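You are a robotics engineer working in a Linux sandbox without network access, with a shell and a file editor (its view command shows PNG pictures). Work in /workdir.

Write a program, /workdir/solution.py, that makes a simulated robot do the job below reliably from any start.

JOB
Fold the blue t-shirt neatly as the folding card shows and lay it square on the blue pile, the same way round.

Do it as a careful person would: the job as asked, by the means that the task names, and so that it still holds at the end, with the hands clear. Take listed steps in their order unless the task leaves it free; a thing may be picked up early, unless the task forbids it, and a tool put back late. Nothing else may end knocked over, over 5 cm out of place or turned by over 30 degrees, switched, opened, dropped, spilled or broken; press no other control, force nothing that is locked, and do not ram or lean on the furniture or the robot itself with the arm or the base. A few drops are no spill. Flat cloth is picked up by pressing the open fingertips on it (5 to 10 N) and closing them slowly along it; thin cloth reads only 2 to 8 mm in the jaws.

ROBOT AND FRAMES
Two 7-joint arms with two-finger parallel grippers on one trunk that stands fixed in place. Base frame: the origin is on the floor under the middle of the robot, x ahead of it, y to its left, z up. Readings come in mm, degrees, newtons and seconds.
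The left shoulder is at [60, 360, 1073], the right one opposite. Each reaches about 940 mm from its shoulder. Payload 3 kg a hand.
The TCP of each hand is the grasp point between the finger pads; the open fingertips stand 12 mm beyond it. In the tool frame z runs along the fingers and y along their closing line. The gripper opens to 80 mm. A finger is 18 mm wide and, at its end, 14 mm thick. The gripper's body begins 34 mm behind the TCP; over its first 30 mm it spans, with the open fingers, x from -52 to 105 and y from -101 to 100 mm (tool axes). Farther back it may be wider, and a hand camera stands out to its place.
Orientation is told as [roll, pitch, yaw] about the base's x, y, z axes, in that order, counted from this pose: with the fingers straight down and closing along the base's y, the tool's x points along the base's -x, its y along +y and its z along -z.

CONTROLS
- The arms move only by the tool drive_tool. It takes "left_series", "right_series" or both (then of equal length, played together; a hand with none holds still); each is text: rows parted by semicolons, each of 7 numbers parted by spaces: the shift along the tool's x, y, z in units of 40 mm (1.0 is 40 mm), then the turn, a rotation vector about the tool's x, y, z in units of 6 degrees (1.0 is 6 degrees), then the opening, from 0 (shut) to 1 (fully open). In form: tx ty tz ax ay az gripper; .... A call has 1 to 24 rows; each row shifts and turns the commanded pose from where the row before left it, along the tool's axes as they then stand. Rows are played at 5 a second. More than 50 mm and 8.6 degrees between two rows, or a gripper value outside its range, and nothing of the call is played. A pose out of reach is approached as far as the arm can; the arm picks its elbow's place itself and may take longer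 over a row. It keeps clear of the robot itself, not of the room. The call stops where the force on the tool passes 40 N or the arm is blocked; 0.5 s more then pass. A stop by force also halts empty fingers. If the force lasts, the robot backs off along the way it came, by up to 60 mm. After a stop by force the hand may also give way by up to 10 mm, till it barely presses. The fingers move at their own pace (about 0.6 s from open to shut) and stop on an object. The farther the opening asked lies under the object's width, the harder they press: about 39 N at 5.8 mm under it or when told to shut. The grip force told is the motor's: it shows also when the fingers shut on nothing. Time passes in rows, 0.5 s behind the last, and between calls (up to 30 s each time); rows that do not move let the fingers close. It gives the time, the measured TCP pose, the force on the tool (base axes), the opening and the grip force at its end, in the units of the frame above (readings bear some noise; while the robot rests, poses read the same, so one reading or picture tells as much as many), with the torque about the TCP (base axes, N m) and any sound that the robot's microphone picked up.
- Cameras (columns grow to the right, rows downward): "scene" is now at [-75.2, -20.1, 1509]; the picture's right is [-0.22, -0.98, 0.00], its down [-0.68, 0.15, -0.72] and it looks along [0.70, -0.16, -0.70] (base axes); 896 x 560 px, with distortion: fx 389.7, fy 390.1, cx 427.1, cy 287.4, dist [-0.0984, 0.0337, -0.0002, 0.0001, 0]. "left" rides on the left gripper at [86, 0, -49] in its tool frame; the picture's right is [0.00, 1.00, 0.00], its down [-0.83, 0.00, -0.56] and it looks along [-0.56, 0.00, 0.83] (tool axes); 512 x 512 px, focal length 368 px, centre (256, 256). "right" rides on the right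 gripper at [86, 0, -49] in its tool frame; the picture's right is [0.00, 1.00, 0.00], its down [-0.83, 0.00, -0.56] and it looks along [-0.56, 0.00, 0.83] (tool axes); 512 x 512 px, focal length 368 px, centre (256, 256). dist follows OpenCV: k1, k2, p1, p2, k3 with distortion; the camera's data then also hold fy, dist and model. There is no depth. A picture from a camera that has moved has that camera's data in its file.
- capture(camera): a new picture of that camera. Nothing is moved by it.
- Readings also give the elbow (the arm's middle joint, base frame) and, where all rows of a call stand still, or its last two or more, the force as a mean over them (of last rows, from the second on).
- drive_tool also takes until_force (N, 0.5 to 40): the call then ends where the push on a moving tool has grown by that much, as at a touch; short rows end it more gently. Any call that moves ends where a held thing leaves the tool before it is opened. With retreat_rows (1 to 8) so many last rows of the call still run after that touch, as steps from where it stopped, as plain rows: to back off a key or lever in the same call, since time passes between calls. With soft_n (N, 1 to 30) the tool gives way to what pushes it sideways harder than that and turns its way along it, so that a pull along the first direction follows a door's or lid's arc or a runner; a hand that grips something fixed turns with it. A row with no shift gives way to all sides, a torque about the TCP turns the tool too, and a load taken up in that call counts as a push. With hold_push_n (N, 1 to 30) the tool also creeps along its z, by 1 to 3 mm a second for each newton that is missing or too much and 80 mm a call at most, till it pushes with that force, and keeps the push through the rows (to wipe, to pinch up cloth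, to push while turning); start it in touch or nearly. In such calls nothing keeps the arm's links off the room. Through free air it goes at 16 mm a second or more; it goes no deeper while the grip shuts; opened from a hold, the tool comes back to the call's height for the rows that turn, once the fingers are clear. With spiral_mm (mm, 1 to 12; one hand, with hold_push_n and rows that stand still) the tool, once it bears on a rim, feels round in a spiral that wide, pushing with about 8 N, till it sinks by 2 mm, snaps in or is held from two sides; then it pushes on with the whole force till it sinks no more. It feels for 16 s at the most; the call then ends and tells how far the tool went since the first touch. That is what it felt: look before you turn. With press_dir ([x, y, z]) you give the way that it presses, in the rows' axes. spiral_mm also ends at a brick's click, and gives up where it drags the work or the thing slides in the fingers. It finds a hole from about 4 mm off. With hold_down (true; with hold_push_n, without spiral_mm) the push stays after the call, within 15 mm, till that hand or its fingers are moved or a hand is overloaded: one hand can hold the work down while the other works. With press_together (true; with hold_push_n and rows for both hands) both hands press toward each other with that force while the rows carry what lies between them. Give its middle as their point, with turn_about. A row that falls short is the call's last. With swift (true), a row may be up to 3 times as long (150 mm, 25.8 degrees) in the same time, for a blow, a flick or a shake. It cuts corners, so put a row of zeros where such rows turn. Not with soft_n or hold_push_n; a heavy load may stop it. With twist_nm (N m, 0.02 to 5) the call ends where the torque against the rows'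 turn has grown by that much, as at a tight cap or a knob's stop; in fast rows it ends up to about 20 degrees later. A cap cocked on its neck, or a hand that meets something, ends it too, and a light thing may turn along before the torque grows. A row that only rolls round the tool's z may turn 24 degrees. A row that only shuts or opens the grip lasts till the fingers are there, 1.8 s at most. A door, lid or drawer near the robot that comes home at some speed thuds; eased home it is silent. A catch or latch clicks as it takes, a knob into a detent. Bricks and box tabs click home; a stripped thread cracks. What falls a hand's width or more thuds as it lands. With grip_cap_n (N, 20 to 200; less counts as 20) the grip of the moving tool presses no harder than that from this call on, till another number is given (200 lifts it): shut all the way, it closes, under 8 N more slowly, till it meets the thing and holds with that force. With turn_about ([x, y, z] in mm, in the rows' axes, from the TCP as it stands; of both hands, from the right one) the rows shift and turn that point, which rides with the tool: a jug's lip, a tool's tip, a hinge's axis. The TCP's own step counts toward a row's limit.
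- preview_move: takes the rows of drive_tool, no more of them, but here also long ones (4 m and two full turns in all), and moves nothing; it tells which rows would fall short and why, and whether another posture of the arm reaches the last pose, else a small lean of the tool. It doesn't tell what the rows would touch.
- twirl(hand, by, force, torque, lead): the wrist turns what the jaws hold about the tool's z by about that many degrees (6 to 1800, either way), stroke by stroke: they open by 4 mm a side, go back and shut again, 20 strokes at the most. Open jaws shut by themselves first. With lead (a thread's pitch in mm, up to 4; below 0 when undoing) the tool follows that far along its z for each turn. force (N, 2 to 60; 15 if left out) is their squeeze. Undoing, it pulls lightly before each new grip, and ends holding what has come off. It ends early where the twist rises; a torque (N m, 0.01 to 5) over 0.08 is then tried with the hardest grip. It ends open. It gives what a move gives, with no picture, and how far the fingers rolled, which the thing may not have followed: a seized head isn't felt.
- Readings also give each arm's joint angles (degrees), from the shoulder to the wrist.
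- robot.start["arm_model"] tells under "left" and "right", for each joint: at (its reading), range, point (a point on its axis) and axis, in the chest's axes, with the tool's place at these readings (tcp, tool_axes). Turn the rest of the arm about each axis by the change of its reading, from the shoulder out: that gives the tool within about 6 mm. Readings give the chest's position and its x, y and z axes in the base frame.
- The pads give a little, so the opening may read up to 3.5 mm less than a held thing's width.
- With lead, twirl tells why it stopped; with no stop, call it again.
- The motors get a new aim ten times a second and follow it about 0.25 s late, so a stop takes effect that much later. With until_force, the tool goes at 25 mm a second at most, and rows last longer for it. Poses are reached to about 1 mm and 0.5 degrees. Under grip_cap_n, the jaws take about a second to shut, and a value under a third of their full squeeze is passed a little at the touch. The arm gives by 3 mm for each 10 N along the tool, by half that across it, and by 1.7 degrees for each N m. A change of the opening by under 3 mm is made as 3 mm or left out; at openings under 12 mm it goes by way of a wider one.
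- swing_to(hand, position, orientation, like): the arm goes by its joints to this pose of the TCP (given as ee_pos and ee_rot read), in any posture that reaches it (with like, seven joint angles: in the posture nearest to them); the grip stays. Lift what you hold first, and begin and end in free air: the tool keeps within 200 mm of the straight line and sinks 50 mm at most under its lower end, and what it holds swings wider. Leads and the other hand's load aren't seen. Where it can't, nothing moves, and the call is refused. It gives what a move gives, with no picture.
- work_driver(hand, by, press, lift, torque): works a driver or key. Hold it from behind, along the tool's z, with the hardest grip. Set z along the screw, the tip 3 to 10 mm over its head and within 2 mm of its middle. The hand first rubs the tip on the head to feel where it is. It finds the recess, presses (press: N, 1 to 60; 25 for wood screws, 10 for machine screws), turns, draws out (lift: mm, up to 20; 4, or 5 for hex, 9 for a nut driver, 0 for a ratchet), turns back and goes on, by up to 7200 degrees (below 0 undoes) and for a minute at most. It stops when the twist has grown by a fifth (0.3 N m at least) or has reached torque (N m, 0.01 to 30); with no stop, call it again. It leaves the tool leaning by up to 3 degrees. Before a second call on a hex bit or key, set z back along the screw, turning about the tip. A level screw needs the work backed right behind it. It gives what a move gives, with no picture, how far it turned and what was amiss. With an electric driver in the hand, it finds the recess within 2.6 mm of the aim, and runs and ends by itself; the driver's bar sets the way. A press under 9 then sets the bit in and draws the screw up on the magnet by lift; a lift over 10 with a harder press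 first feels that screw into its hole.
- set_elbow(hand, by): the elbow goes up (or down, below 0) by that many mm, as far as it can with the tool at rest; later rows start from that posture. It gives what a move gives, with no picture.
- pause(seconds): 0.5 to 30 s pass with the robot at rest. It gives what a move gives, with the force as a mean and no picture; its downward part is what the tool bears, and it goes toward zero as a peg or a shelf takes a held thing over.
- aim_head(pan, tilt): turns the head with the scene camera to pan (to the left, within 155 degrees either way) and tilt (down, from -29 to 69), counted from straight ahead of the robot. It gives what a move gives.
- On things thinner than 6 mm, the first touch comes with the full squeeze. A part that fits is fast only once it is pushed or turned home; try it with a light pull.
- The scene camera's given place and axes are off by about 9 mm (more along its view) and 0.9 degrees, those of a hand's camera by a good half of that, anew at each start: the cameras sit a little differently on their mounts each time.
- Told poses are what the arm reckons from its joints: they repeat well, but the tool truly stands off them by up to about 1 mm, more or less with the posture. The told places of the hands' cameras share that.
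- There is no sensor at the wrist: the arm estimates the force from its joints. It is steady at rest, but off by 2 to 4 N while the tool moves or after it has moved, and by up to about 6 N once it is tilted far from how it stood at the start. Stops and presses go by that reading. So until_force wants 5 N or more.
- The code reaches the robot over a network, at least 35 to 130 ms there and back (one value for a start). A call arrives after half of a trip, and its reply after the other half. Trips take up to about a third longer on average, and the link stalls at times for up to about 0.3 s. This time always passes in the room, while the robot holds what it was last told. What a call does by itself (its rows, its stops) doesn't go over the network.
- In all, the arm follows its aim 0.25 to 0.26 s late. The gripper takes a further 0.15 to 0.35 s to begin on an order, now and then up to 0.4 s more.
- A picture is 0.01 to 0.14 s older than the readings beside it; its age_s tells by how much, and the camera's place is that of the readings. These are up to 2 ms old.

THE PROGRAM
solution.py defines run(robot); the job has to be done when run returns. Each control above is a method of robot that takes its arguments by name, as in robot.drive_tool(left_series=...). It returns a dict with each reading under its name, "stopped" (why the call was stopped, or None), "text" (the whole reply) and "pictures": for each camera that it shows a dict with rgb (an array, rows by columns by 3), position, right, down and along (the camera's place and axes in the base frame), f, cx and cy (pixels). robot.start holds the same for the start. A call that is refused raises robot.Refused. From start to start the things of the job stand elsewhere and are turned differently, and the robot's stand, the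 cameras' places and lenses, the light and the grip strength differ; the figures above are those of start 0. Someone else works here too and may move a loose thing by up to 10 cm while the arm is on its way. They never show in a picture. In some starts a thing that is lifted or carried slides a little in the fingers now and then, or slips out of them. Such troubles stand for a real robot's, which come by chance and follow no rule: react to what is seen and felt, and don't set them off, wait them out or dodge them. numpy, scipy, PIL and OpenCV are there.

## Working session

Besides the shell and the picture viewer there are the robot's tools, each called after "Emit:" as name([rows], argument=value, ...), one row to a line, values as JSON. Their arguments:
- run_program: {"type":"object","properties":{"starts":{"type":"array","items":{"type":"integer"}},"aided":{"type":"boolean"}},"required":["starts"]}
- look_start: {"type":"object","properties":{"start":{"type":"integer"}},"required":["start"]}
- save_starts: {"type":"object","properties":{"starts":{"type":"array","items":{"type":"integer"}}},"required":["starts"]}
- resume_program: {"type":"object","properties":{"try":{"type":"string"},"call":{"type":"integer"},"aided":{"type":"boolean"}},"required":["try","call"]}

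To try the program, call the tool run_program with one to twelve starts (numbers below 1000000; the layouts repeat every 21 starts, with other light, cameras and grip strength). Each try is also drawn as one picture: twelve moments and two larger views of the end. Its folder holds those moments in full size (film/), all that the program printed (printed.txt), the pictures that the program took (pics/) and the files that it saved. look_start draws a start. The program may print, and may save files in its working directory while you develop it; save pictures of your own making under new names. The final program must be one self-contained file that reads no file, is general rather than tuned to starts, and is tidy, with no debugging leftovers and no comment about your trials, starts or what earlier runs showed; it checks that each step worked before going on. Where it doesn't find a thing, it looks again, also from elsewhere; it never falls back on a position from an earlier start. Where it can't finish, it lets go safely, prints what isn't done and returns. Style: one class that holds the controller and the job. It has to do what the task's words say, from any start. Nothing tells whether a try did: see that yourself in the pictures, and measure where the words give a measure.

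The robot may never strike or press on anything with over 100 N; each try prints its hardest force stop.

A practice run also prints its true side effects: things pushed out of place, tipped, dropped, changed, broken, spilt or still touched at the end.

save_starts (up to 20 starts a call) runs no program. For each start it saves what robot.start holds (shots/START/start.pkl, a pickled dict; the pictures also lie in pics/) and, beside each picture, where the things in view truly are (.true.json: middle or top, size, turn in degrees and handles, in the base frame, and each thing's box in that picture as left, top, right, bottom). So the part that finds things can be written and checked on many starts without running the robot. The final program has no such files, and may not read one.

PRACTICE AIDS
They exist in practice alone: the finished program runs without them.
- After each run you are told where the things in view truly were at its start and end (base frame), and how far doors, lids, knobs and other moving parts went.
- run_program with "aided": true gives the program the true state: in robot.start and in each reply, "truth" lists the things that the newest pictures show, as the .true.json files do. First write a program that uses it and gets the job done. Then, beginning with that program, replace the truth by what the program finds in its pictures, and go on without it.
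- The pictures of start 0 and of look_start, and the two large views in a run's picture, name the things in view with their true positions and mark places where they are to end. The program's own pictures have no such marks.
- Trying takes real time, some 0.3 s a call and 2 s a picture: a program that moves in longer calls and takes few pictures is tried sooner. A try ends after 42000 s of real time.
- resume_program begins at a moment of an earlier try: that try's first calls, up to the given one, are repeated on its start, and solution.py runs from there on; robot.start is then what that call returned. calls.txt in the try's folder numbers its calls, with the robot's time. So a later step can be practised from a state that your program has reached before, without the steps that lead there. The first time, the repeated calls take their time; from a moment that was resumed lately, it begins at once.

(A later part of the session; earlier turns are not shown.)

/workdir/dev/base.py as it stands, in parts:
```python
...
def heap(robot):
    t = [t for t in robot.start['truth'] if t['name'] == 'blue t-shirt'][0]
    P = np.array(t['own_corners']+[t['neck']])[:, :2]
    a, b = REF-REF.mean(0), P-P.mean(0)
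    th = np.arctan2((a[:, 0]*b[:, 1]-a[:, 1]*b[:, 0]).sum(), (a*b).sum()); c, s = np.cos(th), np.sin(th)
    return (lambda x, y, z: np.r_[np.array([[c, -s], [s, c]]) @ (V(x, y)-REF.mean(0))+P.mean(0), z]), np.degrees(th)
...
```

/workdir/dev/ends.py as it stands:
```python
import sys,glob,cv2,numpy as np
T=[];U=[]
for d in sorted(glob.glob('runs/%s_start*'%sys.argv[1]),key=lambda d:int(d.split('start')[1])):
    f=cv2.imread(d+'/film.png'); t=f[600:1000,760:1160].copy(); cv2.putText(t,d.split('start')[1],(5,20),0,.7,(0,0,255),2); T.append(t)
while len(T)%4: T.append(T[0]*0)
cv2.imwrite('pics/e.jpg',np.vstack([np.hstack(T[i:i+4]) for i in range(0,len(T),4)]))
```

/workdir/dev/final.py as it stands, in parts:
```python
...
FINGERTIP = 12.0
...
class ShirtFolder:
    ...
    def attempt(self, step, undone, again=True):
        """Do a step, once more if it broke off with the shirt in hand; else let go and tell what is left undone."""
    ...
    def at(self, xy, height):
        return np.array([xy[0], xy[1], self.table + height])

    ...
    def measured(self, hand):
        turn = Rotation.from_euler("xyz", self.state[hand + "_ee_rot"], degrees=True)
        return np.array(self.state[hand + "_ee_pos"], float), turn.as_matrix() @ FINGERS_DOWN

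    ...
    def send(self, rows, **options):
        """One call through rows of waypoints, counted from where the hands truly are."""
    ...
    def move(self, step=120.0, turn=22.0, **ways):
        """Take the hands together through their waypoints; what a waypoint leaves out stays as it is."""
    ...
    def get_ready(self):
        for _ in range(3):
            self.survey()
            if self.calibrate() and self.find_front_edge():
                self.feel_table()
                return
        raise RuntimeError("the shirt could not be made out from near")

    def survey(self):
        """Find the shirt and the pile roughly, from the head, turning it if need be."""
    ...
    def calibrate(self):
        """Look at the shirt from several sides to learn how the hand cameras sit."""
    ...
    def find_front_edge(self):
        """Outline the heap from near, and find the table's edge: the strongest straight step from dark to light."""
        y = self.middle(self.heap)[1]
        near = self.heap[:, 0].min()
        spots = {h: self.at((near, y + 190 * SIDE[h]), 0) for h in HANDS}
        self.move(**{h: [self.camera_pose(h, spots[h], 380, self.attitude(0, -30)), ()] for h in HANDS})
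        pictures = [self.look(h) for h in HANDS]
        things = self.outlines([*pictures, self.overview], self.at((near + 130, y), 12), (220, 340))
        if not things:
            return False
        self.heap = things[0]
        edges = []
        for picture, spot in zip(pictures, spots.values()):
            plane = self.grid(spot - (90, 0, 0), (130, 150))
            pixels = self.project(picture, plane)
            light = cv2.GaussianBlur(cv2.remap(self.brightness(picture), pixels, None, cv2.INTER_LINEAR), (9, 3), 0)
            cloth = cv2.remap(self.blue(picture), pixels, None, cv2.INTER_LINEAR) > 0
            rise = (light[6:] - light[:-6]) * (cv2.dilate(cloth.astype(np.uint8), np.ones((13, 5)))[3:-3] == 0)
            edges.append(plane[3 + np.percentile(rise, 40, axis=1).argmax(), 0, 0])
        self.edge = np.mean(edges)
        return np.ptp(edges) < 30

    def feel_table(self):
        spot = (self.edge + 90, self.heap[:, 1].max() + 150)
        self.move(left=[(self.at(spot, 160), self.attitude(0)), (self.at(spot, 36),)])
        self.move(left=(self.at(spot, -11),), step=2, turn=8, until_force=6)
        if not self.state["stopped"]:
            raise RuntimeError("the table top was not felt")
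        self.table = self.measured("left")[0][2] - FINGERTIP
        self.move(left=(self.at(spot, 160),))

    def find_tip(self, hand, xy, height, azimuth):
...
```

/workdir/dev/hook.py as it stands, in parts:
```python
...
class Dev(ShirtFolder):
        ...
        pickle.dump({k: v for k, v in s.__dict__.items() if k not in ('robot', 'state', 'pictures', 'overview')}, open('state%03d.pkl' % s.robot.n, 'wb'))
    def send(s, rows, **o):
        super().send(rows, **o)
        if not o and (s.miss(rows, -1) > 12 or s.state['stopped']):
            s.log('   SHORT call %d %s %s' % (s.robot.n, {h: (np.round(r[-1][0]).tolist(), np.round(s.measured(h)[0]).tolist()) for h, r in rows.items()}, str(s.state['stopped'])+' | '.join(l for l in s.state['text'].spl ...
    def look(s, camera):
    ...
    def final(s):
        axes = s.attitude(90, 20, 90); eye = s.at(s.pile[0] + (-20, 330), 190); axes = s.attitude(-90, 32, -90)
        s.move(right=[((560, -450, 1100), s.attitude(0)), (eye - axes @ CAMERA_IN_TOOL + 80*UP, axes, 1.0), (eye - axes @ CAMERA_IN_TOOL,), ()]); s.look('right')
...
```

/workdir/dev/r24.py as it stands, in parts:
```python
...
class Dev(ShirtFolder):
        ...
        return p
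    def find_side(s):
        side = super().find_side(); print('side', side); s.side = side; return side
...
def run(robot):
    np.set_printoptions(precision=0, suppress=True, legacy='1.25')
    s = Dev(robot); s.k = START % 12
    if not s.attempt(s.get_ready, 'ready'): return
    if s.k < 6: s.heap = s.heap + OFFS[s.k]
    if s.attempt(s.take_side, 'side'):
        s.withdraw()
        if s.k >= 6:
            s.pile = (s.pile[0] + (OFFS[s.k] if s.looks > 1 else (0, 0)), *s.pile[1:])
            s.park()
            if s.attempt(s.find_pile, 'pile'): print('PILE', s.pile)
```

View /workdir/pics/f.jpg

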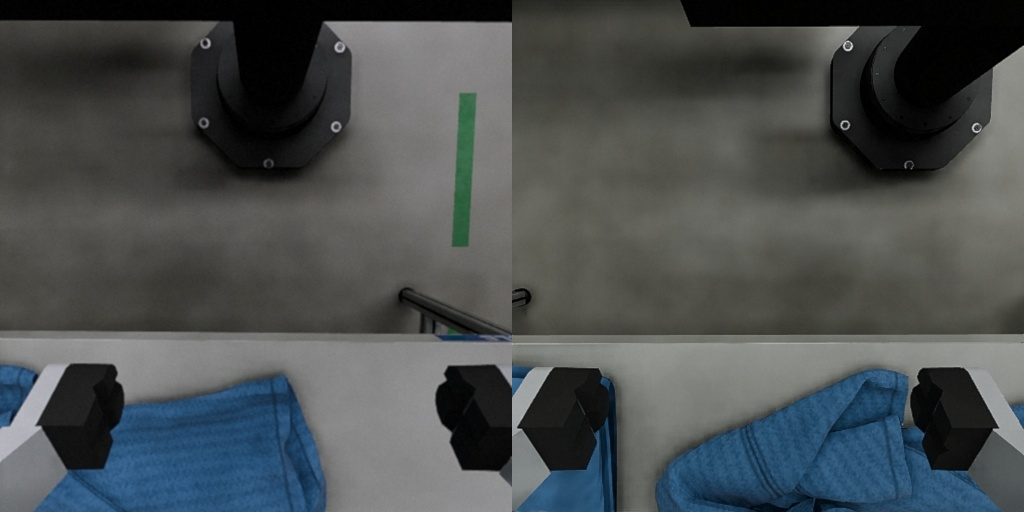

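```bash
cd /workdir; grep -A22 "^#22 " runs/041_start113/texts.txt | cut -c1-300; for i in 108 109 110 111 112 114 115; do grep -A22 "^#22 " runs/041_start$i/texts.txt | grep "time\|left_ee_pos\|left_force\|stopped\|joint" | grep -v right | tr '\n' ' ' | cut -c1-330; echo; done; grep -h "limit at" runs/0[23]*_start*/texts.txt | cut -c1-60 | sort | uniq -c; for f in runs/0[234]*_start*/texts.txt; do awk -v f=$f '/^#[0-9]+ /{c=$1} /stops so far: [1-9]/{if(!s){print f,c,$0;s=1}}' $f; done | grep " #2[0-9] "
```

```text
#22 drive_tool {'until_force': '6', 'left_series': '0.0151 -0.0057 0.0473 0.0000 0.0167 -0.0000 1.0000; 0.0000 -'}
time: 19.2
left_ee_pos: [648.2, 267.2, 752.3]
left_ee_rot: [0.0, 0.0, 0.0]
left_force: [-1.2, -0.2, 1.4]
left_moment: [0.01, -0.13, 0.14]
left_grip_width: 80.0
left_grip_force: 0.1
left_joint angles: [35.1, 43.2, -24.8, 112.9, 33.8, 31.2, -13.3]
left_elbow: [301.0, 233.2, 1252.1]
right_ee_pos: [591.3, -312.4, 1033.6]
right_ee_rot: [-0.4, 30.2, -0.4]
right_force: [-0.3, -0.1, -2.2]
right_moment: [0.09, 0.16, 0.14]
right_grip_width: 80.0
right_grip_force: 0.0
right_joint angles: [6.2, 18.5, -2.1, 96.8, 2.4, 94.8, 3.8]
right_elbow: [237.9, -344.0, 1345.9]
left joints allow a turn about the tool's z of: [250.0, -150.0]
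chest position: [-0.2, -0.1, 1073.1]
chest axes: [[1.0, 0.0, 0.0], [0.0, 1.0, 0.0], [0.0, 0.0, 1.0]]
head pan, tilt: [-16.1, 45.8]
stops so far: 1, the hardest at 40 N
time: 19.2 left_ee_pos: [650.1, 258.5, 752.7] left_force: [-0.4, 0.4, 2.4] left_joint angles: [18.7, 39.8, -8.4, 113.7, 11.2, 27.4, 2.2] left joints allow a turn about the tool's z of: [250.0, -140.0] stopped in row 11 (left hand): the force on the tool changed by as much as was asked; the commanded pose now lies on the row's li

time: 18.8 left_ee_pos: [649.0, 270.3, 752.2] left_force: [-0.3, 1.3, -0.2] left_joint angles: [30.3, 41.8, -20.4, 113.4, 28.0, 29.4, -9.9] left joints allow a turn about the tool's z of: [250.0, -150.0] stopped in row 11 (left hand): the force on the tool changed by as much as was asked; the commanded pose now lies on the row's

time: 17.5 left_ee_pos: [599.2, 199.0, 752.6] left_force: [-2.3, -0.6, 0.8] left_joint angles: [26.3, 36.1, -8.5, 121.3, 12.2, 23.8, 8.3] left joints allow a turn about the tool's z of: [260.0, -140.0] stopped in row 11 (left hand): the force on the tool changed by as much as was asked; the commanded pose now lies on the row's l

time: 17.8 left_ee_pos: [650.5, 259.0, 752.3] left_force: [-1.4, 2.1, 3.0] left_joint angles: [27.0, 41.1, -16.2, 113.2, 22.4, 28.5, -5.1] left joints allow a turn about the tool's z of: [250.0, -140.0] stopped in row 12 (left hand): the force on the tool changed by as much as was asked; the commanded pose now lies on the row's 

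time: 17.7 left_ee_pos: [597.8, 187.6, 752.4] left_force: [0.8, -0.1, -0.5] left_joint angles: [31.1, 36.6, -11.7, 121.0, 17.5, 23.8, 5.8] left joints allow a turn about the tool's z of: [260.0, -140.0] stopped in row 12 (left hand): the force on the tool changed by as much as was asked; the commanded pose now lies on the row's 

time: 19.8 left_ee_pos: [599.0, 235.4, 752.7] left_force: [0.0, 0.9, 0.1] left_joint angles: [37.4, 37.6, -21.4, 122.3, 31.4, 25.3, -8.7] left joints allow a turn about the tool's z of: [260.0, -150.0] stopped in row 12 (left hand): the force on the tool changed by as much as was asked; the commanded pose now lies on the row's l

time: 18.3 left_ee_pos: [600.4, 238.9, 752.7] left_force: [1.3, 0.3, 0.2] left_joint angles: [25.0, 35.4, -10.6, 123.4, 16.4, 22.2, 1.1] left joints allow a turn about the tool's z of: [260.0, -150.0] stopped in row 12 (left hand): the force on the tool changed by as much as was asked; the commanded pose now lies on the row's li

      1 stopped in row 17 (right hand): the force on the tool passed
      2 stopped in row 2 (right hand): the force on the tool passed 
      8 stopped in row 3 (right hand): the force on the tool passed 
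     16 stopped in row 4 (right hand): the force on the tool passed 
      6 stopped in row 5 (right hand): the force on the tool passed 
      4 stopped in row 6 (right hand): the force on the tool passed 
      3 stopped in row 7 (left hand): the force on the tool passed i
      3 stopped in row 7 (right hand): the force on the tool passed 
      3 stopped in row 8 (right hand): the force on the tool passed 
      3 stopped in row 9 (right hand): the force on the tool passed 
runs/030_start15/texts.txt #22 stops so far: 1, the hardest at 40 N
runs/031_start32/texts.txt #22 stops so far: 1, the hardest at 40 N
runs/031_start35/texts.txt #22 stops so far: 1, the hardest at 40 N
runs/041_start113/texts.txt #22 stops so far: 1, the hardest at 40 N
```

```bash
cd /workdir; python - <<'EOF'
s=open('dev/final.py').read()
def rep(a,b):
    global s
    assert s.count(a)==1,a
    s=s.replace(a,b)
rep('''        for _ in range(3):
            self.survey()
            if self.calibrate() and self.find_front_edge():
                self.feel_table()
                return
        raise RuntimeError("the shirt could not be made out from near")
''','''        for aside in (150, 120, 90):
            self.survey()
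            if self.calibrate() and self.find_front_edge() and self.feel_table(aside):
                return
        raise RuntimeError("the shirt and the table could not be made out from near")
''')
rep('''        self.edge = np.mean(edges)
        return np.ptp(edges) < 30
''','''        if np.ptp(edges) >= 30:
            return False
        self.edge = np.mean(edges)
        return True
''')
rep('''    def feel_table(self):
        spot = (self.edge + 90, self.heap[:, 1].max() + 150)
''','''    def feel_table(self, aside):
        """Touch the table that far to the left of the heap to learn its height; False if nothing is there."""
        spot = (self.edge + 90, self.heap[:, 1].max() + aside)
''')
rep('''step=2, turn=8, until_force=6)
        if not self.state["stopped"]:
            raise RuntimeError("the table top was not felt")
        self.table = self.measured("left")[0][2] - FINGERTIP
        self.move(left=(self.at(spot, 160),))
''','''step=1, turn=8, until_force=6)
        felt = bool(self.state["stopped"])
        if felt:
            self.table = self.measured("left")[0][2] - FINGERTIP
        self.move(left=(self.at(spot, 160),))
        return felt
''')
open('dev/final.py','w').write(s)
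r=open('dev/r24.py').read()
r=r.replace("    def find_side(s):","""    def send(s, rows, **o):
        super().send(rows, **o)
        if s.state['stopped']: print('STOP', str(s.state['stopped'])[:90], s.state['left_ee_pos'], s.state['left_force'])
    def find_side(s):""")
r=r.replace("    if s.attempt(s.take_side, 'side'):","    print('table %.1f edge %.0f surveys %d' % (s.table, s.edge, s.looks))\n    if s.k in (2, 7) and s.attempt(s.take_side, 'side'):")
open('dev/r25.py','w').write(r)
EOF
cat dev/final.py dev/r25.py > solution.py; python -c "import ast;ast.parse(open('solution.py').read())"
```

```text
(no output)
```

Emit:
run_program(starts=[2,7,15,32,35,113,0,1,4,6,9,10], aided=true)

```text
start 2: the program ran to its end; ended at 38 s after 39 calls; force stops 0; side effects: none; picture: runs/044_start2/film.png
truly, at the start (base frame, mm): blue t-shirt middle [661.0, -207.0, 755.0], its own corners (two of the hem, then the upper outer ends) [[732.0, 64.0, 755.0], [703.0, 53.0, 742.0], [770.0, -99.0, 771.0], [528.0, -241.0, 751.0]], the middle of its top edge [685.0, -358.0, 747.0], 32% lying open
truly, at the end (base frame, mm): blue t-shirt middle [661.0, -207.0, 755.0], its own corners (two of the hem, then the upper outer ends) [[732.0, 64.0, 755.0], [703.0, 53.0, 742.0], [770.0, -99.0, 771.0], [528.0, -241.0, 751.0]], the middle of its top edge [685.0, -358.0, 747.0], 32% lying open
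survey 1
STOP stopped in row 4 (left hand): the force on the tool changed by as much as was asked; the c [599.9, 235.5, 752.7] [0.6, 1.5, -0.7]
table 740.7 edge 510 surveys 1
side None
survey 2
side (array([731.,  62.]), array([ 528., -220.]), 12.104278238266176)
RESULT 2 (0, 100) corner [-1. -2.] cuff [ 0. 21.] turn 12.1 edge 509 table 740.7 surveys 2

start 7: the program ran to its end; ended at 71 s after 64 calls; force stops 0; side effects: none; picture: runs/044_start7/film.png
truly, at the start (base frame, mm): blue t-shirt middle [676.0, -253.0, 755.0], its own corners (two of the hem, then the upper outer ends) [[750.0, 17.0, 755.0], [721.0, 6.0, 742.0], [786.0, -146.0, 771.0], [543.0, -285.0, 751.0]], the middle of its top edge [698.0, -404.0, 747.0], 32% lying open
truly, at the end (base frame, mm): blue t-shirt middle [676.0, -253.0, 755.0], its own corners (two of the hem, then the upper outer ends) [[750.0, 17.0, 755.0], [721.0, 6.0, 742.0], [786.0, -146.0, 771.0], [543.0, -285.0, 751.0]], the middle of its top edge [698.0, -404.0, 747.0], 32% lying open; folded blue t-shirt middle [716.0, -699.0, 769.0], turned -90.0 degrees; folded blue t-shirt middle [722.0, -707.0, 749.0], turned -92.0 degrees
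survey 1
survey 2
STOP stopped in row 4 (left hand): the force on the tool changed by as much as was asked; the c [599.3, 156.5, 751.8] [-1.0, -1.5, 0.1]
table 739.8 edge 509 surveys 2
side (array([748.,  15.]), array([ 543., -265.]), 10.739947394389187)
RESULT 7 (-100, 0) corner [-2. -2.] cuff [ 0. 20.] turn 10.7 edge 509 table 739.8 surveys 2
PILE (array([ 714., -702.]), 0.0, 352.0, 281.0)

start 15: the program ran to its end; ended at 25 s after 24 calls; force stops 0; side effects: none; picture: runs/044_start15/film.png
truly, at the start (base frame, mm): blue t-shirt middle [710.0, -250.0, 755.0], its own corners (two of the hem, then the upper outer ends) [[774.0, 23.0, 755.0], [746.0, 11.0, 742.0], [816.0, -139.0, 771.0], [578.0, -287.0, 751.0]], the middle of its top edge [738.0, -401.0, 747.0], 32% lying open
truly, at the end (base frame, mm): blue t-shirt middle [710.0, -250.0, 755.0], its own corners (two of the hem, then the upper outer ends) [[774.0, 23.0, 755.0], [746.0, 11.0, 742.0], [816.0, -139.0, 771.0], [578.0, -287.0, 751.0]], the middle of its top edge [738.0, -401.0, 747.0], 32% lying open; folded blue t-shirt middle [710.0, -704.0, 769.0], turned -89.0 degrees; folded blue t-shirt middle [716.0, -712.0, 749.0], turned -91.0 degrees
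survey 1
STOP stopped in row 5 (left hand): the force on the tool changed by as much as was asked; the c [601.0, 191.5, 752.3] [0.5, 1.0, -1.5]
table 740.3 edge 511 surveys 1

start 32: the program ran to its end; ended at 26 s after 24 calls; force stops 0; side effects: none; picture: runs/044_start32/film.png
truly, at the start (base frame, mm): blue t-shirt middle [711.0, -230.0, 755.0], its own corners (two of the hem, then the upper outer ends) [[756.0, 47.0, 755.0], [729.0, 33.0, 742.0], [809.0, -112.0, 771.0], [582.0, -276.0, 751.0]], the middle of its top edge [749.0, -378.0, 747.0], 32% lying open; folded blue t-shirt middle [752.0, -702.0, 769.0], turned -86.0 degrees; folded blue t-shirt middle [757.0, -706.0, 749.0], turned -89.0 degrees
truly, at the end (base frame, mm): blue t-shirt middle [711.0, -230.0, 755.0], its own corners (two of the hem, then the upper outer ends) [[756.0, 47.0, 755.0], [729.0, 33.0, 742.0], [809.0, -112.0, 771.0], [582.0, -276.0, 751.0]], the middle of its top edge [749.0, -378.0, 747.0], 32% lying open
survey 1
STOP stopped in row 3 (left hand): the force on the tool changed by as much as was asked; the c [599.9, 212.2, 752.9] [0.0, -0.1, 1.6]
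table 740.9 edge 510 surveys 1

start 35: the program ran to its end; ended at 26 s after 24 calls; force stops 0; side effects: none; picture: runs/044_start35/film.png
truly, at the start (base frame, mm): blue t-shirt middle [722.0, -174.0, 755.0], its own corners (two of the hem, then the upper outer ends) [[793.0, 97.0, 755.0], [764.0, 86.0, 742.0], [831.0, -66.0, 771.0], [589.0, -208.0, 751.0]], the middle of its top edge [746.0, -325.0, 747.0], 32% lying open
truly, at the end (base frame, mm): blue t-shirt middle [722.0, -174.0, 755.0], its own corners (two of the hem, then the upper outer ends) [[793.0, 97.0, 755.0], [764.0, 86.0, 742.0], [831.0, -66.0, 771.0], [589.0, -208.0, 751.0]], the middle of its top edge [746.0, -325.0, 747.0], 32% lying open; folded blue t-shirt middle [760.0, -654.0, 769.0], turned -89.0 degrees; folded blue t-shirt middle [766.0, -662.0, 749.0], turned -91.0 degrees
survey 1
STOP stopped in row 3 (left hand): the force on the tool changed by as much as was asked; the c [647.3, 260.4, 752.3] [0.4, -1.0, 1.3]
table 740.3 edge 557 surveys 1

start 113: the program ran to its end; ended at 23 s after 24 calls; force stops 0; side effects: none; picture: runs/044_start113/film.png
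truly, at the start (base frame, mm): blue t-shirt middle [745.0, -172.0, 755.0], its own corners (two of the hem, then the upper outer ends) [[782.0, 107.0, 755.0], [755.0, 92.0, 742.0], [840.0, -50.0, 771.0], [618.0, -221.0, 751.0]], the middle of its top edge [788.0, -318.0, 747.0], 32% lying open
truly, at the end (base frame, mm): blue t-shirt middle [745.0, -172.0, 755.0], its own corners (two of the hem, then the upper outer ends) [[782.0, 107.0, 755.0], [755.0, 92.0, 742.0], [840.0, -50.0, 771.0], [618.0, -221.0, 751.0]], the middle of its top edge [788.0, -318.0, 747.0], 32% lying open
survey 1
STOP stopped in row 2 (left hand): the force on the tool changed by as much as was asked; the c [649.2, 266.7, 752.4] [-1.6, -0.3, 2.1]
table 740.4 edge 559 surveys 1

start 0: the program ran to its end; ended at 25 s after 24 calls; force stops 0; side effects: none; picture: runs/044_start0/film.png
truly, at the start (base frame, mm): blue t-shirt middle [755.0, -169.0, 755.0], its own corners (two of the hem, then the upper outer ends) [[814.0, 105.0, 755.0], [786.0, 92.0, 742.0], [859.0, -56.0, 771.0], [624.0, -208.0, 751.0]], the middle of its top edge [786.0, -319.0, 747.0], 32% lying open
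truly, at the end (base frame, mm): blue t-shirt middle [755.0, -169.0, 755.0], its own corners (two of the hem, then the upper outer ends) [[814.0, 105.0, 755.0], [786.0, 92.0, 742.0], [859.0, -56.0, 771.0], [624.0, -208.0, 751.0]], the middle of its top edge [786.0, -319.0, 747.0], 32% lying open
survey 1
STOP stopped in row 4 (left hand): the force on the tool changed by as much as was asked; the c [649.8, 272.7, 752.5] [0.5, -0.5, -0.6]
table 740.5 edge 560 surveys 1

start 1: the program ran to its end; ended at 23 s after 24 calls; force stops 0; side effects: none; picture: runs/044_start1/film.png
truly, at the start (base frame, mm): blue t-shirt middle [750.0, -189.0, 755.0], its own corners (two of the hem, then the upper outer ends) [[829.0, 80.0, 755.0], [800.0, 69.0, 742.0], [863.0, -84.0, 771.0], [617.0, -219.0, 751.0]], the middle of its top edge [770.0, -341.0, 747.0], 32% lying open
truly, at the end (base frame, mm): blue t-shirt middle [750.0, -189.0, 755.0], its own corners (two of the hem, then the upper outer ends) [[829.0, 80.0, 755.0], [800.0, 69.0, 742.0], [863.0, -84.0, 771.0], [617.0, -219.0, 751.0]], the middle of its top edge [770.0, -341.0, 747.0], 32% lying open; folded blue t-shirt middle [772.0, -670.0, 769.0], turned -91.0 degrees; folded blue t-shirt middle [778.0, -679.0, 749.0], turned -93.0 degrees
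survey 1
STOP stopped in row 4 (left hand): the force on the tool changed by as much as was asked; the c [650.7, 252.6, 752.4] [-0.6, -0.2, 0.9]
table 740.4 edge 560 surveys 1

start 4: the program ran to its end; ended at 27 s after 24 calls; force stops 0; side effects: none; picture: runs/044_start4/film.png
truly, at the start (base frame, mm): blue t-shirt middle [745.0, -171.0, 755.0], its own corners (two of the hem, then the upper outer ends) [[781.0, 108.0, 755.0], [754.0, 93.0, 742.0], [840.0, -49.0, 771.0], [618.0, -220.0, 751.0]], the middle of its top edge [788.0, -317.0, 747.0], 32% lying open
truly, at the end (base frame, mm): blue t-shirt middle [745.0, -171.0, 755.0], its own corners (two of the hem, then the upper outer ends) [[781.0, 108.0, 755.0], [754.0, 93.0, 742.0], [840.0, -49.0, 771.0], [618.0, -220.0, 751.0]], the middle of its top edge [788.0, -317.0, 747.0], 32% lying open
survey 1
STOP stopped in row 3 (left hand): the force on the tool changed by as much as was asked; the c [651.1, 271.7, 752.4] [-1.5, 2.3, -0.7]
table 740.4 edge 561 surveys 1

start 6: the program ran to its end; ended at 38 s after 44 calls; force stops 0; side effects: none; picture: runs/044_start6/film.png
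truly, at the start (base frame, mm): blue t-shirt middle [779.0, -184.0, 755.0], its own corners (two of the hem, then the upper outer ends) [[844.0, 89.0, 755.0], [815.0, 77.0, 742.0], [885.0, -73.0, 771.0], [647.0, -221.0, 751.0]], the middle of its top edge [806.0, -335.0, 747.0], 32% lying open
truly, at the end (base frame, mm): blue t-shirt middle [779.0, -184.0, 755.0], its own corners (two of the hem, then the upper outer ends) [[844.0, 89.0, 755.0], [815.0, 77.0, 742.0], [885.0, -73.0, 771.0], [647.0, -221.0, 751.0]], the middle of its top edge [806.0, -335.0, 747.0], 32% lying open; folded blue t-shirt middle [768.0, -655.0, 769.0], turned -92.0 degrees; folded blue t-shirt middle [773.0, -667.0, 749.0], turned -95.0 degrees
survey 1
survey 2
STOP stopped in row 4 (left hand): the force on the tool changed by as much as was asked; the c [651.7, 227.9, 752.0] [-0.6, 0.3, -0.5]
table 740.0 edge 562 surveys 2

start 9: the program ran to its end; ended at 25 s after 24 calls; force stops 0; side effects: none; picture: runs/044_start9/film.png
truly, at the start (base frame, mm): blue t-shirt middle [729.0, -206.0, 755.0], its own corners (two of the hem, then the upper outer ends) [[778.0, 71.0, 755.0], [750.0, 57.0, 742.0], [829.0, -89.0, 771.0], [599.0, -249.0, 751.0]], the middle of its top edge [765.0, -354.0, 747.0], 32% lying open
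truly, at the end (base frame, mm): blue t-shirt middle [729.0, -206.0, 755.0], its own corners (two of the hem, then the upper outer ends) [[778.0, 71.0, 755.0], [750.0, 57.0, 742.0], [829.0, -89.0, 771.0], [599.0, -249.0, 751.0]], the middle of its top edge [765.0, -354.0, 747.0], 32% lying open; folded blue t-shirt middle [749.0, -745.0, 769.0], turned -88.0 degrees; folded blue t-shirt middle [756.0, -751.0, 749.0], turned -91.0 degrees
survey 1
STOP stopped in row 3 (left hand): the force on the tool changed by as much as was asked; the c [600.7, 205.6, 751.8] [0.3, -0.2, 2.1]
table 739.8 edge 510 surveys 1

start 10: the program ran to its end; ended at 26 s after 24 calls; force stops 0; side effects: none; picture: runs/044_start10/film.png
truly, at the start (base frame, mm): blue t-shirt middle [760.0, -206.0, 755.0], its own corners (two of the hem, then the upper outer ends) [[842.0, 62.0, 755.0], [813.0, 52.0, 742.0], [874.0, -102.0, 771.0], [626.0, -234.0, 751.0]], the middle of its top edge [778.0, -358.0, 747.0], 32% lying open; folded blue t-shirt middle [710.0, -654.0, 769.0], turned -89.0 degrees; folded blue t-shirt middle [716.0, -662.0, 749.0], turned -91.0 degrees
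truly, at the end (base frame, mm): blue t-shirt middle [760.0, -206.0, 755.0], its own corners (two of the hem, then the upper outer ends) [[842.0, 62.0, 755.0], [813.0, 52.0, 742.0], [874.0, -102.0, 771.0], [626.0, -234.0, 751.0]], the middle of its top edge [778.0, -358.0, 747.0], 32% lying open; folded blue t-shirt middle [710.0, -654.0, 769.0], turned -89.0 degrees; folded blue t-shirt middle [716.0, -662.0, 749.0], turned -91.0 degrees
survey 1
STOP stopped in row 4 (left hand): the force on the tool changed by as much as was asked; the c [599.2, 236.2, 752.5] [-0.1, 0.2, -2.5]
table 740.5 edge 509 surveys 1
```

```bash
cd /workdir; cp dev/final.py solution.py; cp dev/final.py dev/final_045.py; python -c "import solution"; awk 'length>120' solution.py | wc -l
```

```text
0
```

Emit:
run_program(starts=[312,313,314,315,316,317,318,319,320,321,322,323])

```text
start 312: the program ran to its end; ended at 253 s after 141 calls; force stops 0; side effects: none; picture: runs/045_start312/film.png
truly, at the start (base frame, mm): blue t-shirt middle [681.0, -246.0, 755.0], its own corners (two of the hem, then the upper outer ends) [[780.0, 17.0, 755.0], [750.0, 8.0, 742.0], [801.0, -150.0, 771.0], [546.0, -266.0, 751.0]], the middle of its top edge [690.0, -399.0, 747.0], 32% lying open; folded blue t-shirt middle [751.0, -727.0, 769.0], turned -95.0 degrees; folded blue t-shirt middle [755.0, -741.0, 749.0], turned -97.0 degrees
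truly, at the end (base frame, mm): blue t-shirt middle [735.0, -725.0, 790.0], its own corners (two of the hem, then the upper outer ends) [[890.0, -660.0, 784.0], [879.0, -800.0, 784.0], [841.0, -704.0, 786.0], [813.0, -747.0, 791.0]], the middle of its top edge [910.0, -747.0, 781.0], 29% lying open

start 313: the program ran to its end; ended at 238 s after 141 calls; force stops 0; side effects: none; picture: runs/045_start313/film.png
truly, at the start (base frame, mm): blue t-shirt middle [765.0, -148.0, 755.0], its own corners (two of the hem, then the upper outer ends) [[811.0, 129.0, 755.0], [783.0, 114.0, 742.0], [863.0, -30.0, 771.0], [636.0, -194.0, 751.0]], the middle of its top edge [802.0, -296.0, 747.0], 31% lying open
truly, at the end (base frame, mm): blue t-shirt middle [763.0, -697.0, 790.0], its own corners (two of the hem, then the upper outer ends) [[895.0, -648.0, 789.0], [894.0, -756.0, 781.0], [882.0, -721.0, 783.0], [827.0, -715.0, 799.0]], the middle of its top edge [941.0, -681.0, 781.0], 28% lying open

start 314: the program ran to its end; ended at 243 s after 142 calls; force stops 0; side effects: none; picture: runs/045_start314/film.png
truly, at the start (base frame, mm): blue t-shirt middle [678.0, -240.0, 755.0], its own corners (two of the hem, then the upper outer ends) [[778.0, 22.0, 755.0], [748.0, 14.0, 742.0], [798.0, -144.0, 771.0], [543.0, -259.0, 751.0]], the middle of its top edge [686.0, -393.0, 747.0], 32% lying open
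truly, at the end (base frame, mm): blue t-shirt middle [700.0, -707.0, 791.0], its own corners (two of the hem, then the upper outer ends) [[817.0, -636.0, 785.0], [866.0, -759.0, 786.0], [803.0, -701.0, 785.0], [783.0, -709.0, 797.0]], the middle of its top edge [875.0, -708.0, 781.0], 28% lying open

start 315: the program ran to its end; ended at 231 s after 142 calls; force stops 0; side effects: none; picture: runs/045_start315/film.png
truly, at the start (base frame, mm): blue t-shirt middle [755.0, -169.0, 755.0], its own corners (two of the hem, then the upper outer ends) [[814.0, 105.0, 755.0], [786.0, 92.0, 742.0], [859.0, -56.0, 771.0], [624.0, -208.0, 751.0]], the middle of its top edge [786.0, -319.0, 747.0], 32% lying open
truly, at the end (base frame, mm): blue t-shirt middle [757.0, -698.0, 790.0], its own corners (two of the hem, then the upper outer ends) [[901.0, -638.0, 785.0], [906.0, -726.0, 784.0], [858.0, -673.0, 790.0], [819.0, -732.0, 794.0]], the middle of its top edge [932.0, -668.0, 781.0], 29% lying open

start 316: the program ran to its end; ended at 248 s after 153 calls; force stops 1, the hardest at 40 N; side effects: none; picture: runs/045_start316/film.png
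truly, at the start (base frame, mm): blue t-shirt middle [750.0, -190.0, 755.0], its own corners (two of the hem, then the upper outer ends) [[829.0, 80.0, 755.0], [800.0, 69.0, 742.0], [863.0, -84.0, 771.0], [617.0, -219.0, 751.0]], the middle of its top edge [770.0, -341.0, 747.0], 32% lying open
truly, at the end (base frame, mm): blue t-shirt middle [758.0, -670.0, 789.0], its own corners (two of the hem, then the upper outer ends) [[880.0, -597.0, 788.0], [899.0, -730.0, 786.0], [867.0, -661.0, 793.0], [839.0, -698.0, 796.0]], the middle of its top edge [938.0, -682.0, 781.0], 30% lying open

start 317: the program ran to its end; ended at 243 s after 142 calls; force stops 0; side effects: none; picture: runs/045_start317/film.png
truly, at the start (base frame, mm): blue t-shirt middle [661.0, -207.0, 755.0], its own corners (two of the hem, then the upper outer ends) [[732.0, 64.0, 755.0], [703.0, 53.0, 742.0], [770.0, -99.0, 771.0], [528.0, -241.0, 751.0]], the middle of its top edge [685.0, -358.0, 747.0], 32% lying open
truly, at the end (base frame, mm): blue t-shirt middle [702.0, -719.0, 790.0], its own corners (two of the hem, then the upper outer ends) [[826.0, -661.0, 789.0], [844.0, -757.0, 788.0], [802.0, -744.0, 785.0], [794.0, -728.0, 800.0]], the middle of its top edge [882.0, -716.0, 781.0], 28% lying open

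start 318: the program ran to its end; ended at 258 s after 141 calls; force stops 0; side effects: none; picture: runs/045_start318/film.png
truly, at the start (base frame, mm): blue t-shirt middle [777.0, -188.0, 755.0], its own corners (two of the hem, then the upper outer ends) [[853.0, 82.0, 755.0], [824.0, 71.0, 742.0], [888.0, -82.0, 771.0], [644.0, -219.0, 751.0]], the middle of its top edge [799.0, -340.0, 747.0], 32% lying open
truly, at the end (base frame, mm): blue t-shirt middle [768.0, -684.0, 791.0], its own corners (two of the hem, then the upper outer ends) [[909.0, -614.0, 781.0], [903.0, -754.0, 789.0], [874.0, -716.0, 794.0], [839.0, -730.0, 809.0]], the middle of its top edge [945.0, -687.0, 781.0], 28% lying open

start 319: the program ran to its end; ended at 259 s after 147 calls; force stops 0; side effects: none; picture: runs/045_start319/film.png
truly, at the start (base frame, mm): blue t-shirt middle [745.0, -170.0, 755.0], its own corners (two of the hem, then the upper outer ends) [[781.0, 108.0, 755.0], [754.0, 93.0, 742.0], [840.0, -49.0, 771.0], [618.0, -220.0, 751.0]], the middle of its top edge [788.0, -317.0, 747.0], 32% lying open
truly, at the end (base frame, mm): blue t-shirt middle [758.0, -693.0, 789.0], its own corners (two of the hem, then the upper outer ends) [[880.0, -620.0, 785.0], [908.0, -737.0, 787.0], [855.0, -679.0, 787.0], [834.0, -708.0, 791.0]], the middle of its top edge [937.0, -676.0, 781.0], 30% lying open

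start 320: the program ran to its end; ended at 230 s after 141 calls; force stops 0; side effects: none; picture: runs/045_start320/film.png
truly, at the start (base frame, mm): blue t-shirt middle [717.0, -244.0, 755.0], its own corners (two of the hem, then the upper outer ends) [[774.0, 31.0, 755.0], [746.0, 18.0, 742.0], [821.0, -130.0, 771.0], [587.0, -285.0, 751.0]], the middle of its top edge [749.0, -394.0, 747.0], 32% lying open
truly, at the end (base frame, mm): blue t-shirt middle [698.0, -704.0, 790.0], its own corners (two of the hem, then the upper outer ends) [[822.0, -643.0, 782.0], [854.0, -770.0, 784.0], [811.0, -700.0, 782.0], [775.0, -688.0, 795.0]], the middle of its top edge [874.0, -700.0, 781.0], 29% lying open

start 321: the program ran to its end; ended at 256 s after 146 calls; force stops 0; side effects: none; picture: runs/045_start321/film.png
truly, at the start (base frame, mm): blue t-shirt middle [779.0, -184.0, 755.0], its own corners (two of the hem, then the upper outer ends) [[844.0, 89.0, 755.0], [815.0, 77.0, 742.0], [885.0, -73.0, 771.0], [647.0, -221.0, 751.0]], the middle of its top edge [806.0, -335.0, 747.0], 32% lying open
truly, at the end (base frame, mm): blue t-shirt middle [760.0, -661.0, 790.0], its own corners (two of the hem, then the upper outer ends) [[908.0, -603.0, 781.0], [912.0, -749.0, 785.0], [866.0, -687.0, 784.0], [835.0, -702.0, 798.0]], the middle of its top edge [943.0, -666.0, 781.0], 28% lying open

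start 322: the program ran to its end; ended at 238 s after 142 calls; force stops 0; side effects: none; picture: runs/045_start322/film.png
truly, at the start (base frame, mm): blue t-shirt middle [676.0, -253.0, 755.0], its own corners (two of the hem, then the upper outer ends) [[750.0, 17.0, 755.0], [721.0, 6.0, 742.0], [786.0, -146.0, 771.0], [543.0, -285.0, 751.0]], the middle of its top edge [698.0, -404.0, 747.0], 32% lying open
truly, at the end (base frame, mm): blue t-shirt middle [705.0, -696.0, 790.0], its own corners (two of the hem, then the upper outer ends) [[856.0, -615.0, 784.0], [855.0, -750.0, 784.0], [809.0, -701.0, 785.0], [769.0, -748.0, 798.0]], the middle of its top edge [885.0, -681.0, 781.0], 28% lying open

start 323: the program ran to its end; ended at 245 s after 143 calls; force stops 0; side effects: none; picture: runs/045_start323/film.png
truly, at the start (base frame, mm): blue t-shirt middle [745.0, -171.0, 755.0], its own corners (two of the hem, then the upper outer ends) [[782.0, 107.0, 755.0], [755.0, 92.0, 742.0], [840.0, -50.0, 771.0], [618.0, -221.0, 751.0]], the middle of its top edge [788.0, -318.0, 747.0], 32% lying open
truly, at the end (base frame, mm): blue t-shirt middle [750.0, -655.0, 790.0], its own corners (two of the hem, then the upper outer ends) [[882.0, -589.0, 787.0], [897.0, -718.0, 790.0], [864.0, -693.0, 785.0], [807.0, -663.0, 789.0]], the middle of its top edge [930.0, -638.0, 781.0], 29% lying open
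```

```bash
cd /workdir; cmp solution.py dev/final_045.py && echo same; cat runs/045_start*/printed.txt; python dev/ev2.py 045; python dev/ends.py 045
```

```text
same
312 pile 353x283 | laid 358x295 turn  2.0 med 27 p99 36 near -179/-183 far 179 L 138/151 R 136/144 | end 359x297 turn -3.7 med 24 p99 34 near -177/-179 far 179 L 140/149 R 138/149
313 pile 354x283 | laid 354x275 turn  1.9 med 30 p99 42 near -172/-176 far 183 L 132/140 R 127/134 | end 363x286 turn  6.8 med 21 p99 32 near -180/-181 far 182 L 140/143 R 130/138
314 pile 356x284 | laid 345x275 turn  2.8 med 38 p99 50 near -172/-186 far 169 L 133/142 R 123/131 | end 352x279 turn  5.6 med 31 p99 41 near -173/-176 far 176 L 134/140 R 127/140
315 pile 356x285 | laid 353x282 turn  2.7 med 33 p99 41 near -178/-180 far 178 L 139/148 R 129/134 | end 362x289 turn  7.2 med 24 p99 33 near -180/-181 far 181 L 143/145 R 134/145
316 pile 355x285 | laid 364x302 turn  0.4 med 27 p99 41 near -183/-190 far 175 L 140/151 R 139/151 | end 365x301 turn  1.2 med 24 p99 32 near -178/-182 far 182 L 143/150 R 142/150
317 pile 357x285 | laid 357x276 turn  3.1 med 34 p99 49 near -175/-181 far 182 L 129/143 R 126/133 | end 361x281 turn  4.5 med 29 p99 40 near -180/-181 far 181 L 136/140 R 130/141
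318 pile 357x286 | laid 352x278 turn  0.7 med 61 p99 61 near -169/-173 far 181 L 126/135 R 132/142 | end 353x281 turn  0.0 med 31 p99 43 near -174/-176 far 176 L 132/140 R 130/140
319 pile 361x289 | laid 360x291 turn  1.3 med 38 p99 53 near -173/-181 far 182 L 138/151 R 133/138 | end 366x296 turn  6.5 med 32 p99 40 near -181/-183 far 183 L 142/148 R 139/147
320 pile 356x284 | laid 358x307 turn  4.3 med 27 p99 39 near -180/-185 far 182 L 138/157 R 140/148 | end 368x305 turn  2.7 med 20 p99 30 near -183/-184 far 184 L 144/153 R 139/153
321 pile 354x284 | laid 362x289 turn  2.2 med 29 p99 49 near -173/-183 far 184 L 131/140 R 129/145 | end 358x291 turn  0.0 med 26 p99 43 near -177/-179 far 179 L 142/146 R 122/146
322 pile 358x287 | laid 361x284 turn  2.8 med 32 p99 53 near -177/-182 far 186 L 135/147 R 127/136 | end 368x281 turn  3.4 med 24 p99 35 near -183/-184 far 184 L 136/141 R 131/141
323 pile 355x284 | laid 362x288 turn  3.0 med 29 p99 41 near -178/-185 far 183 L 138/148 R 130/140 | end 366x294 turn  4.5 med 25 p99 34 near -180/-183 far 183 L 145/147 R 129/146
```

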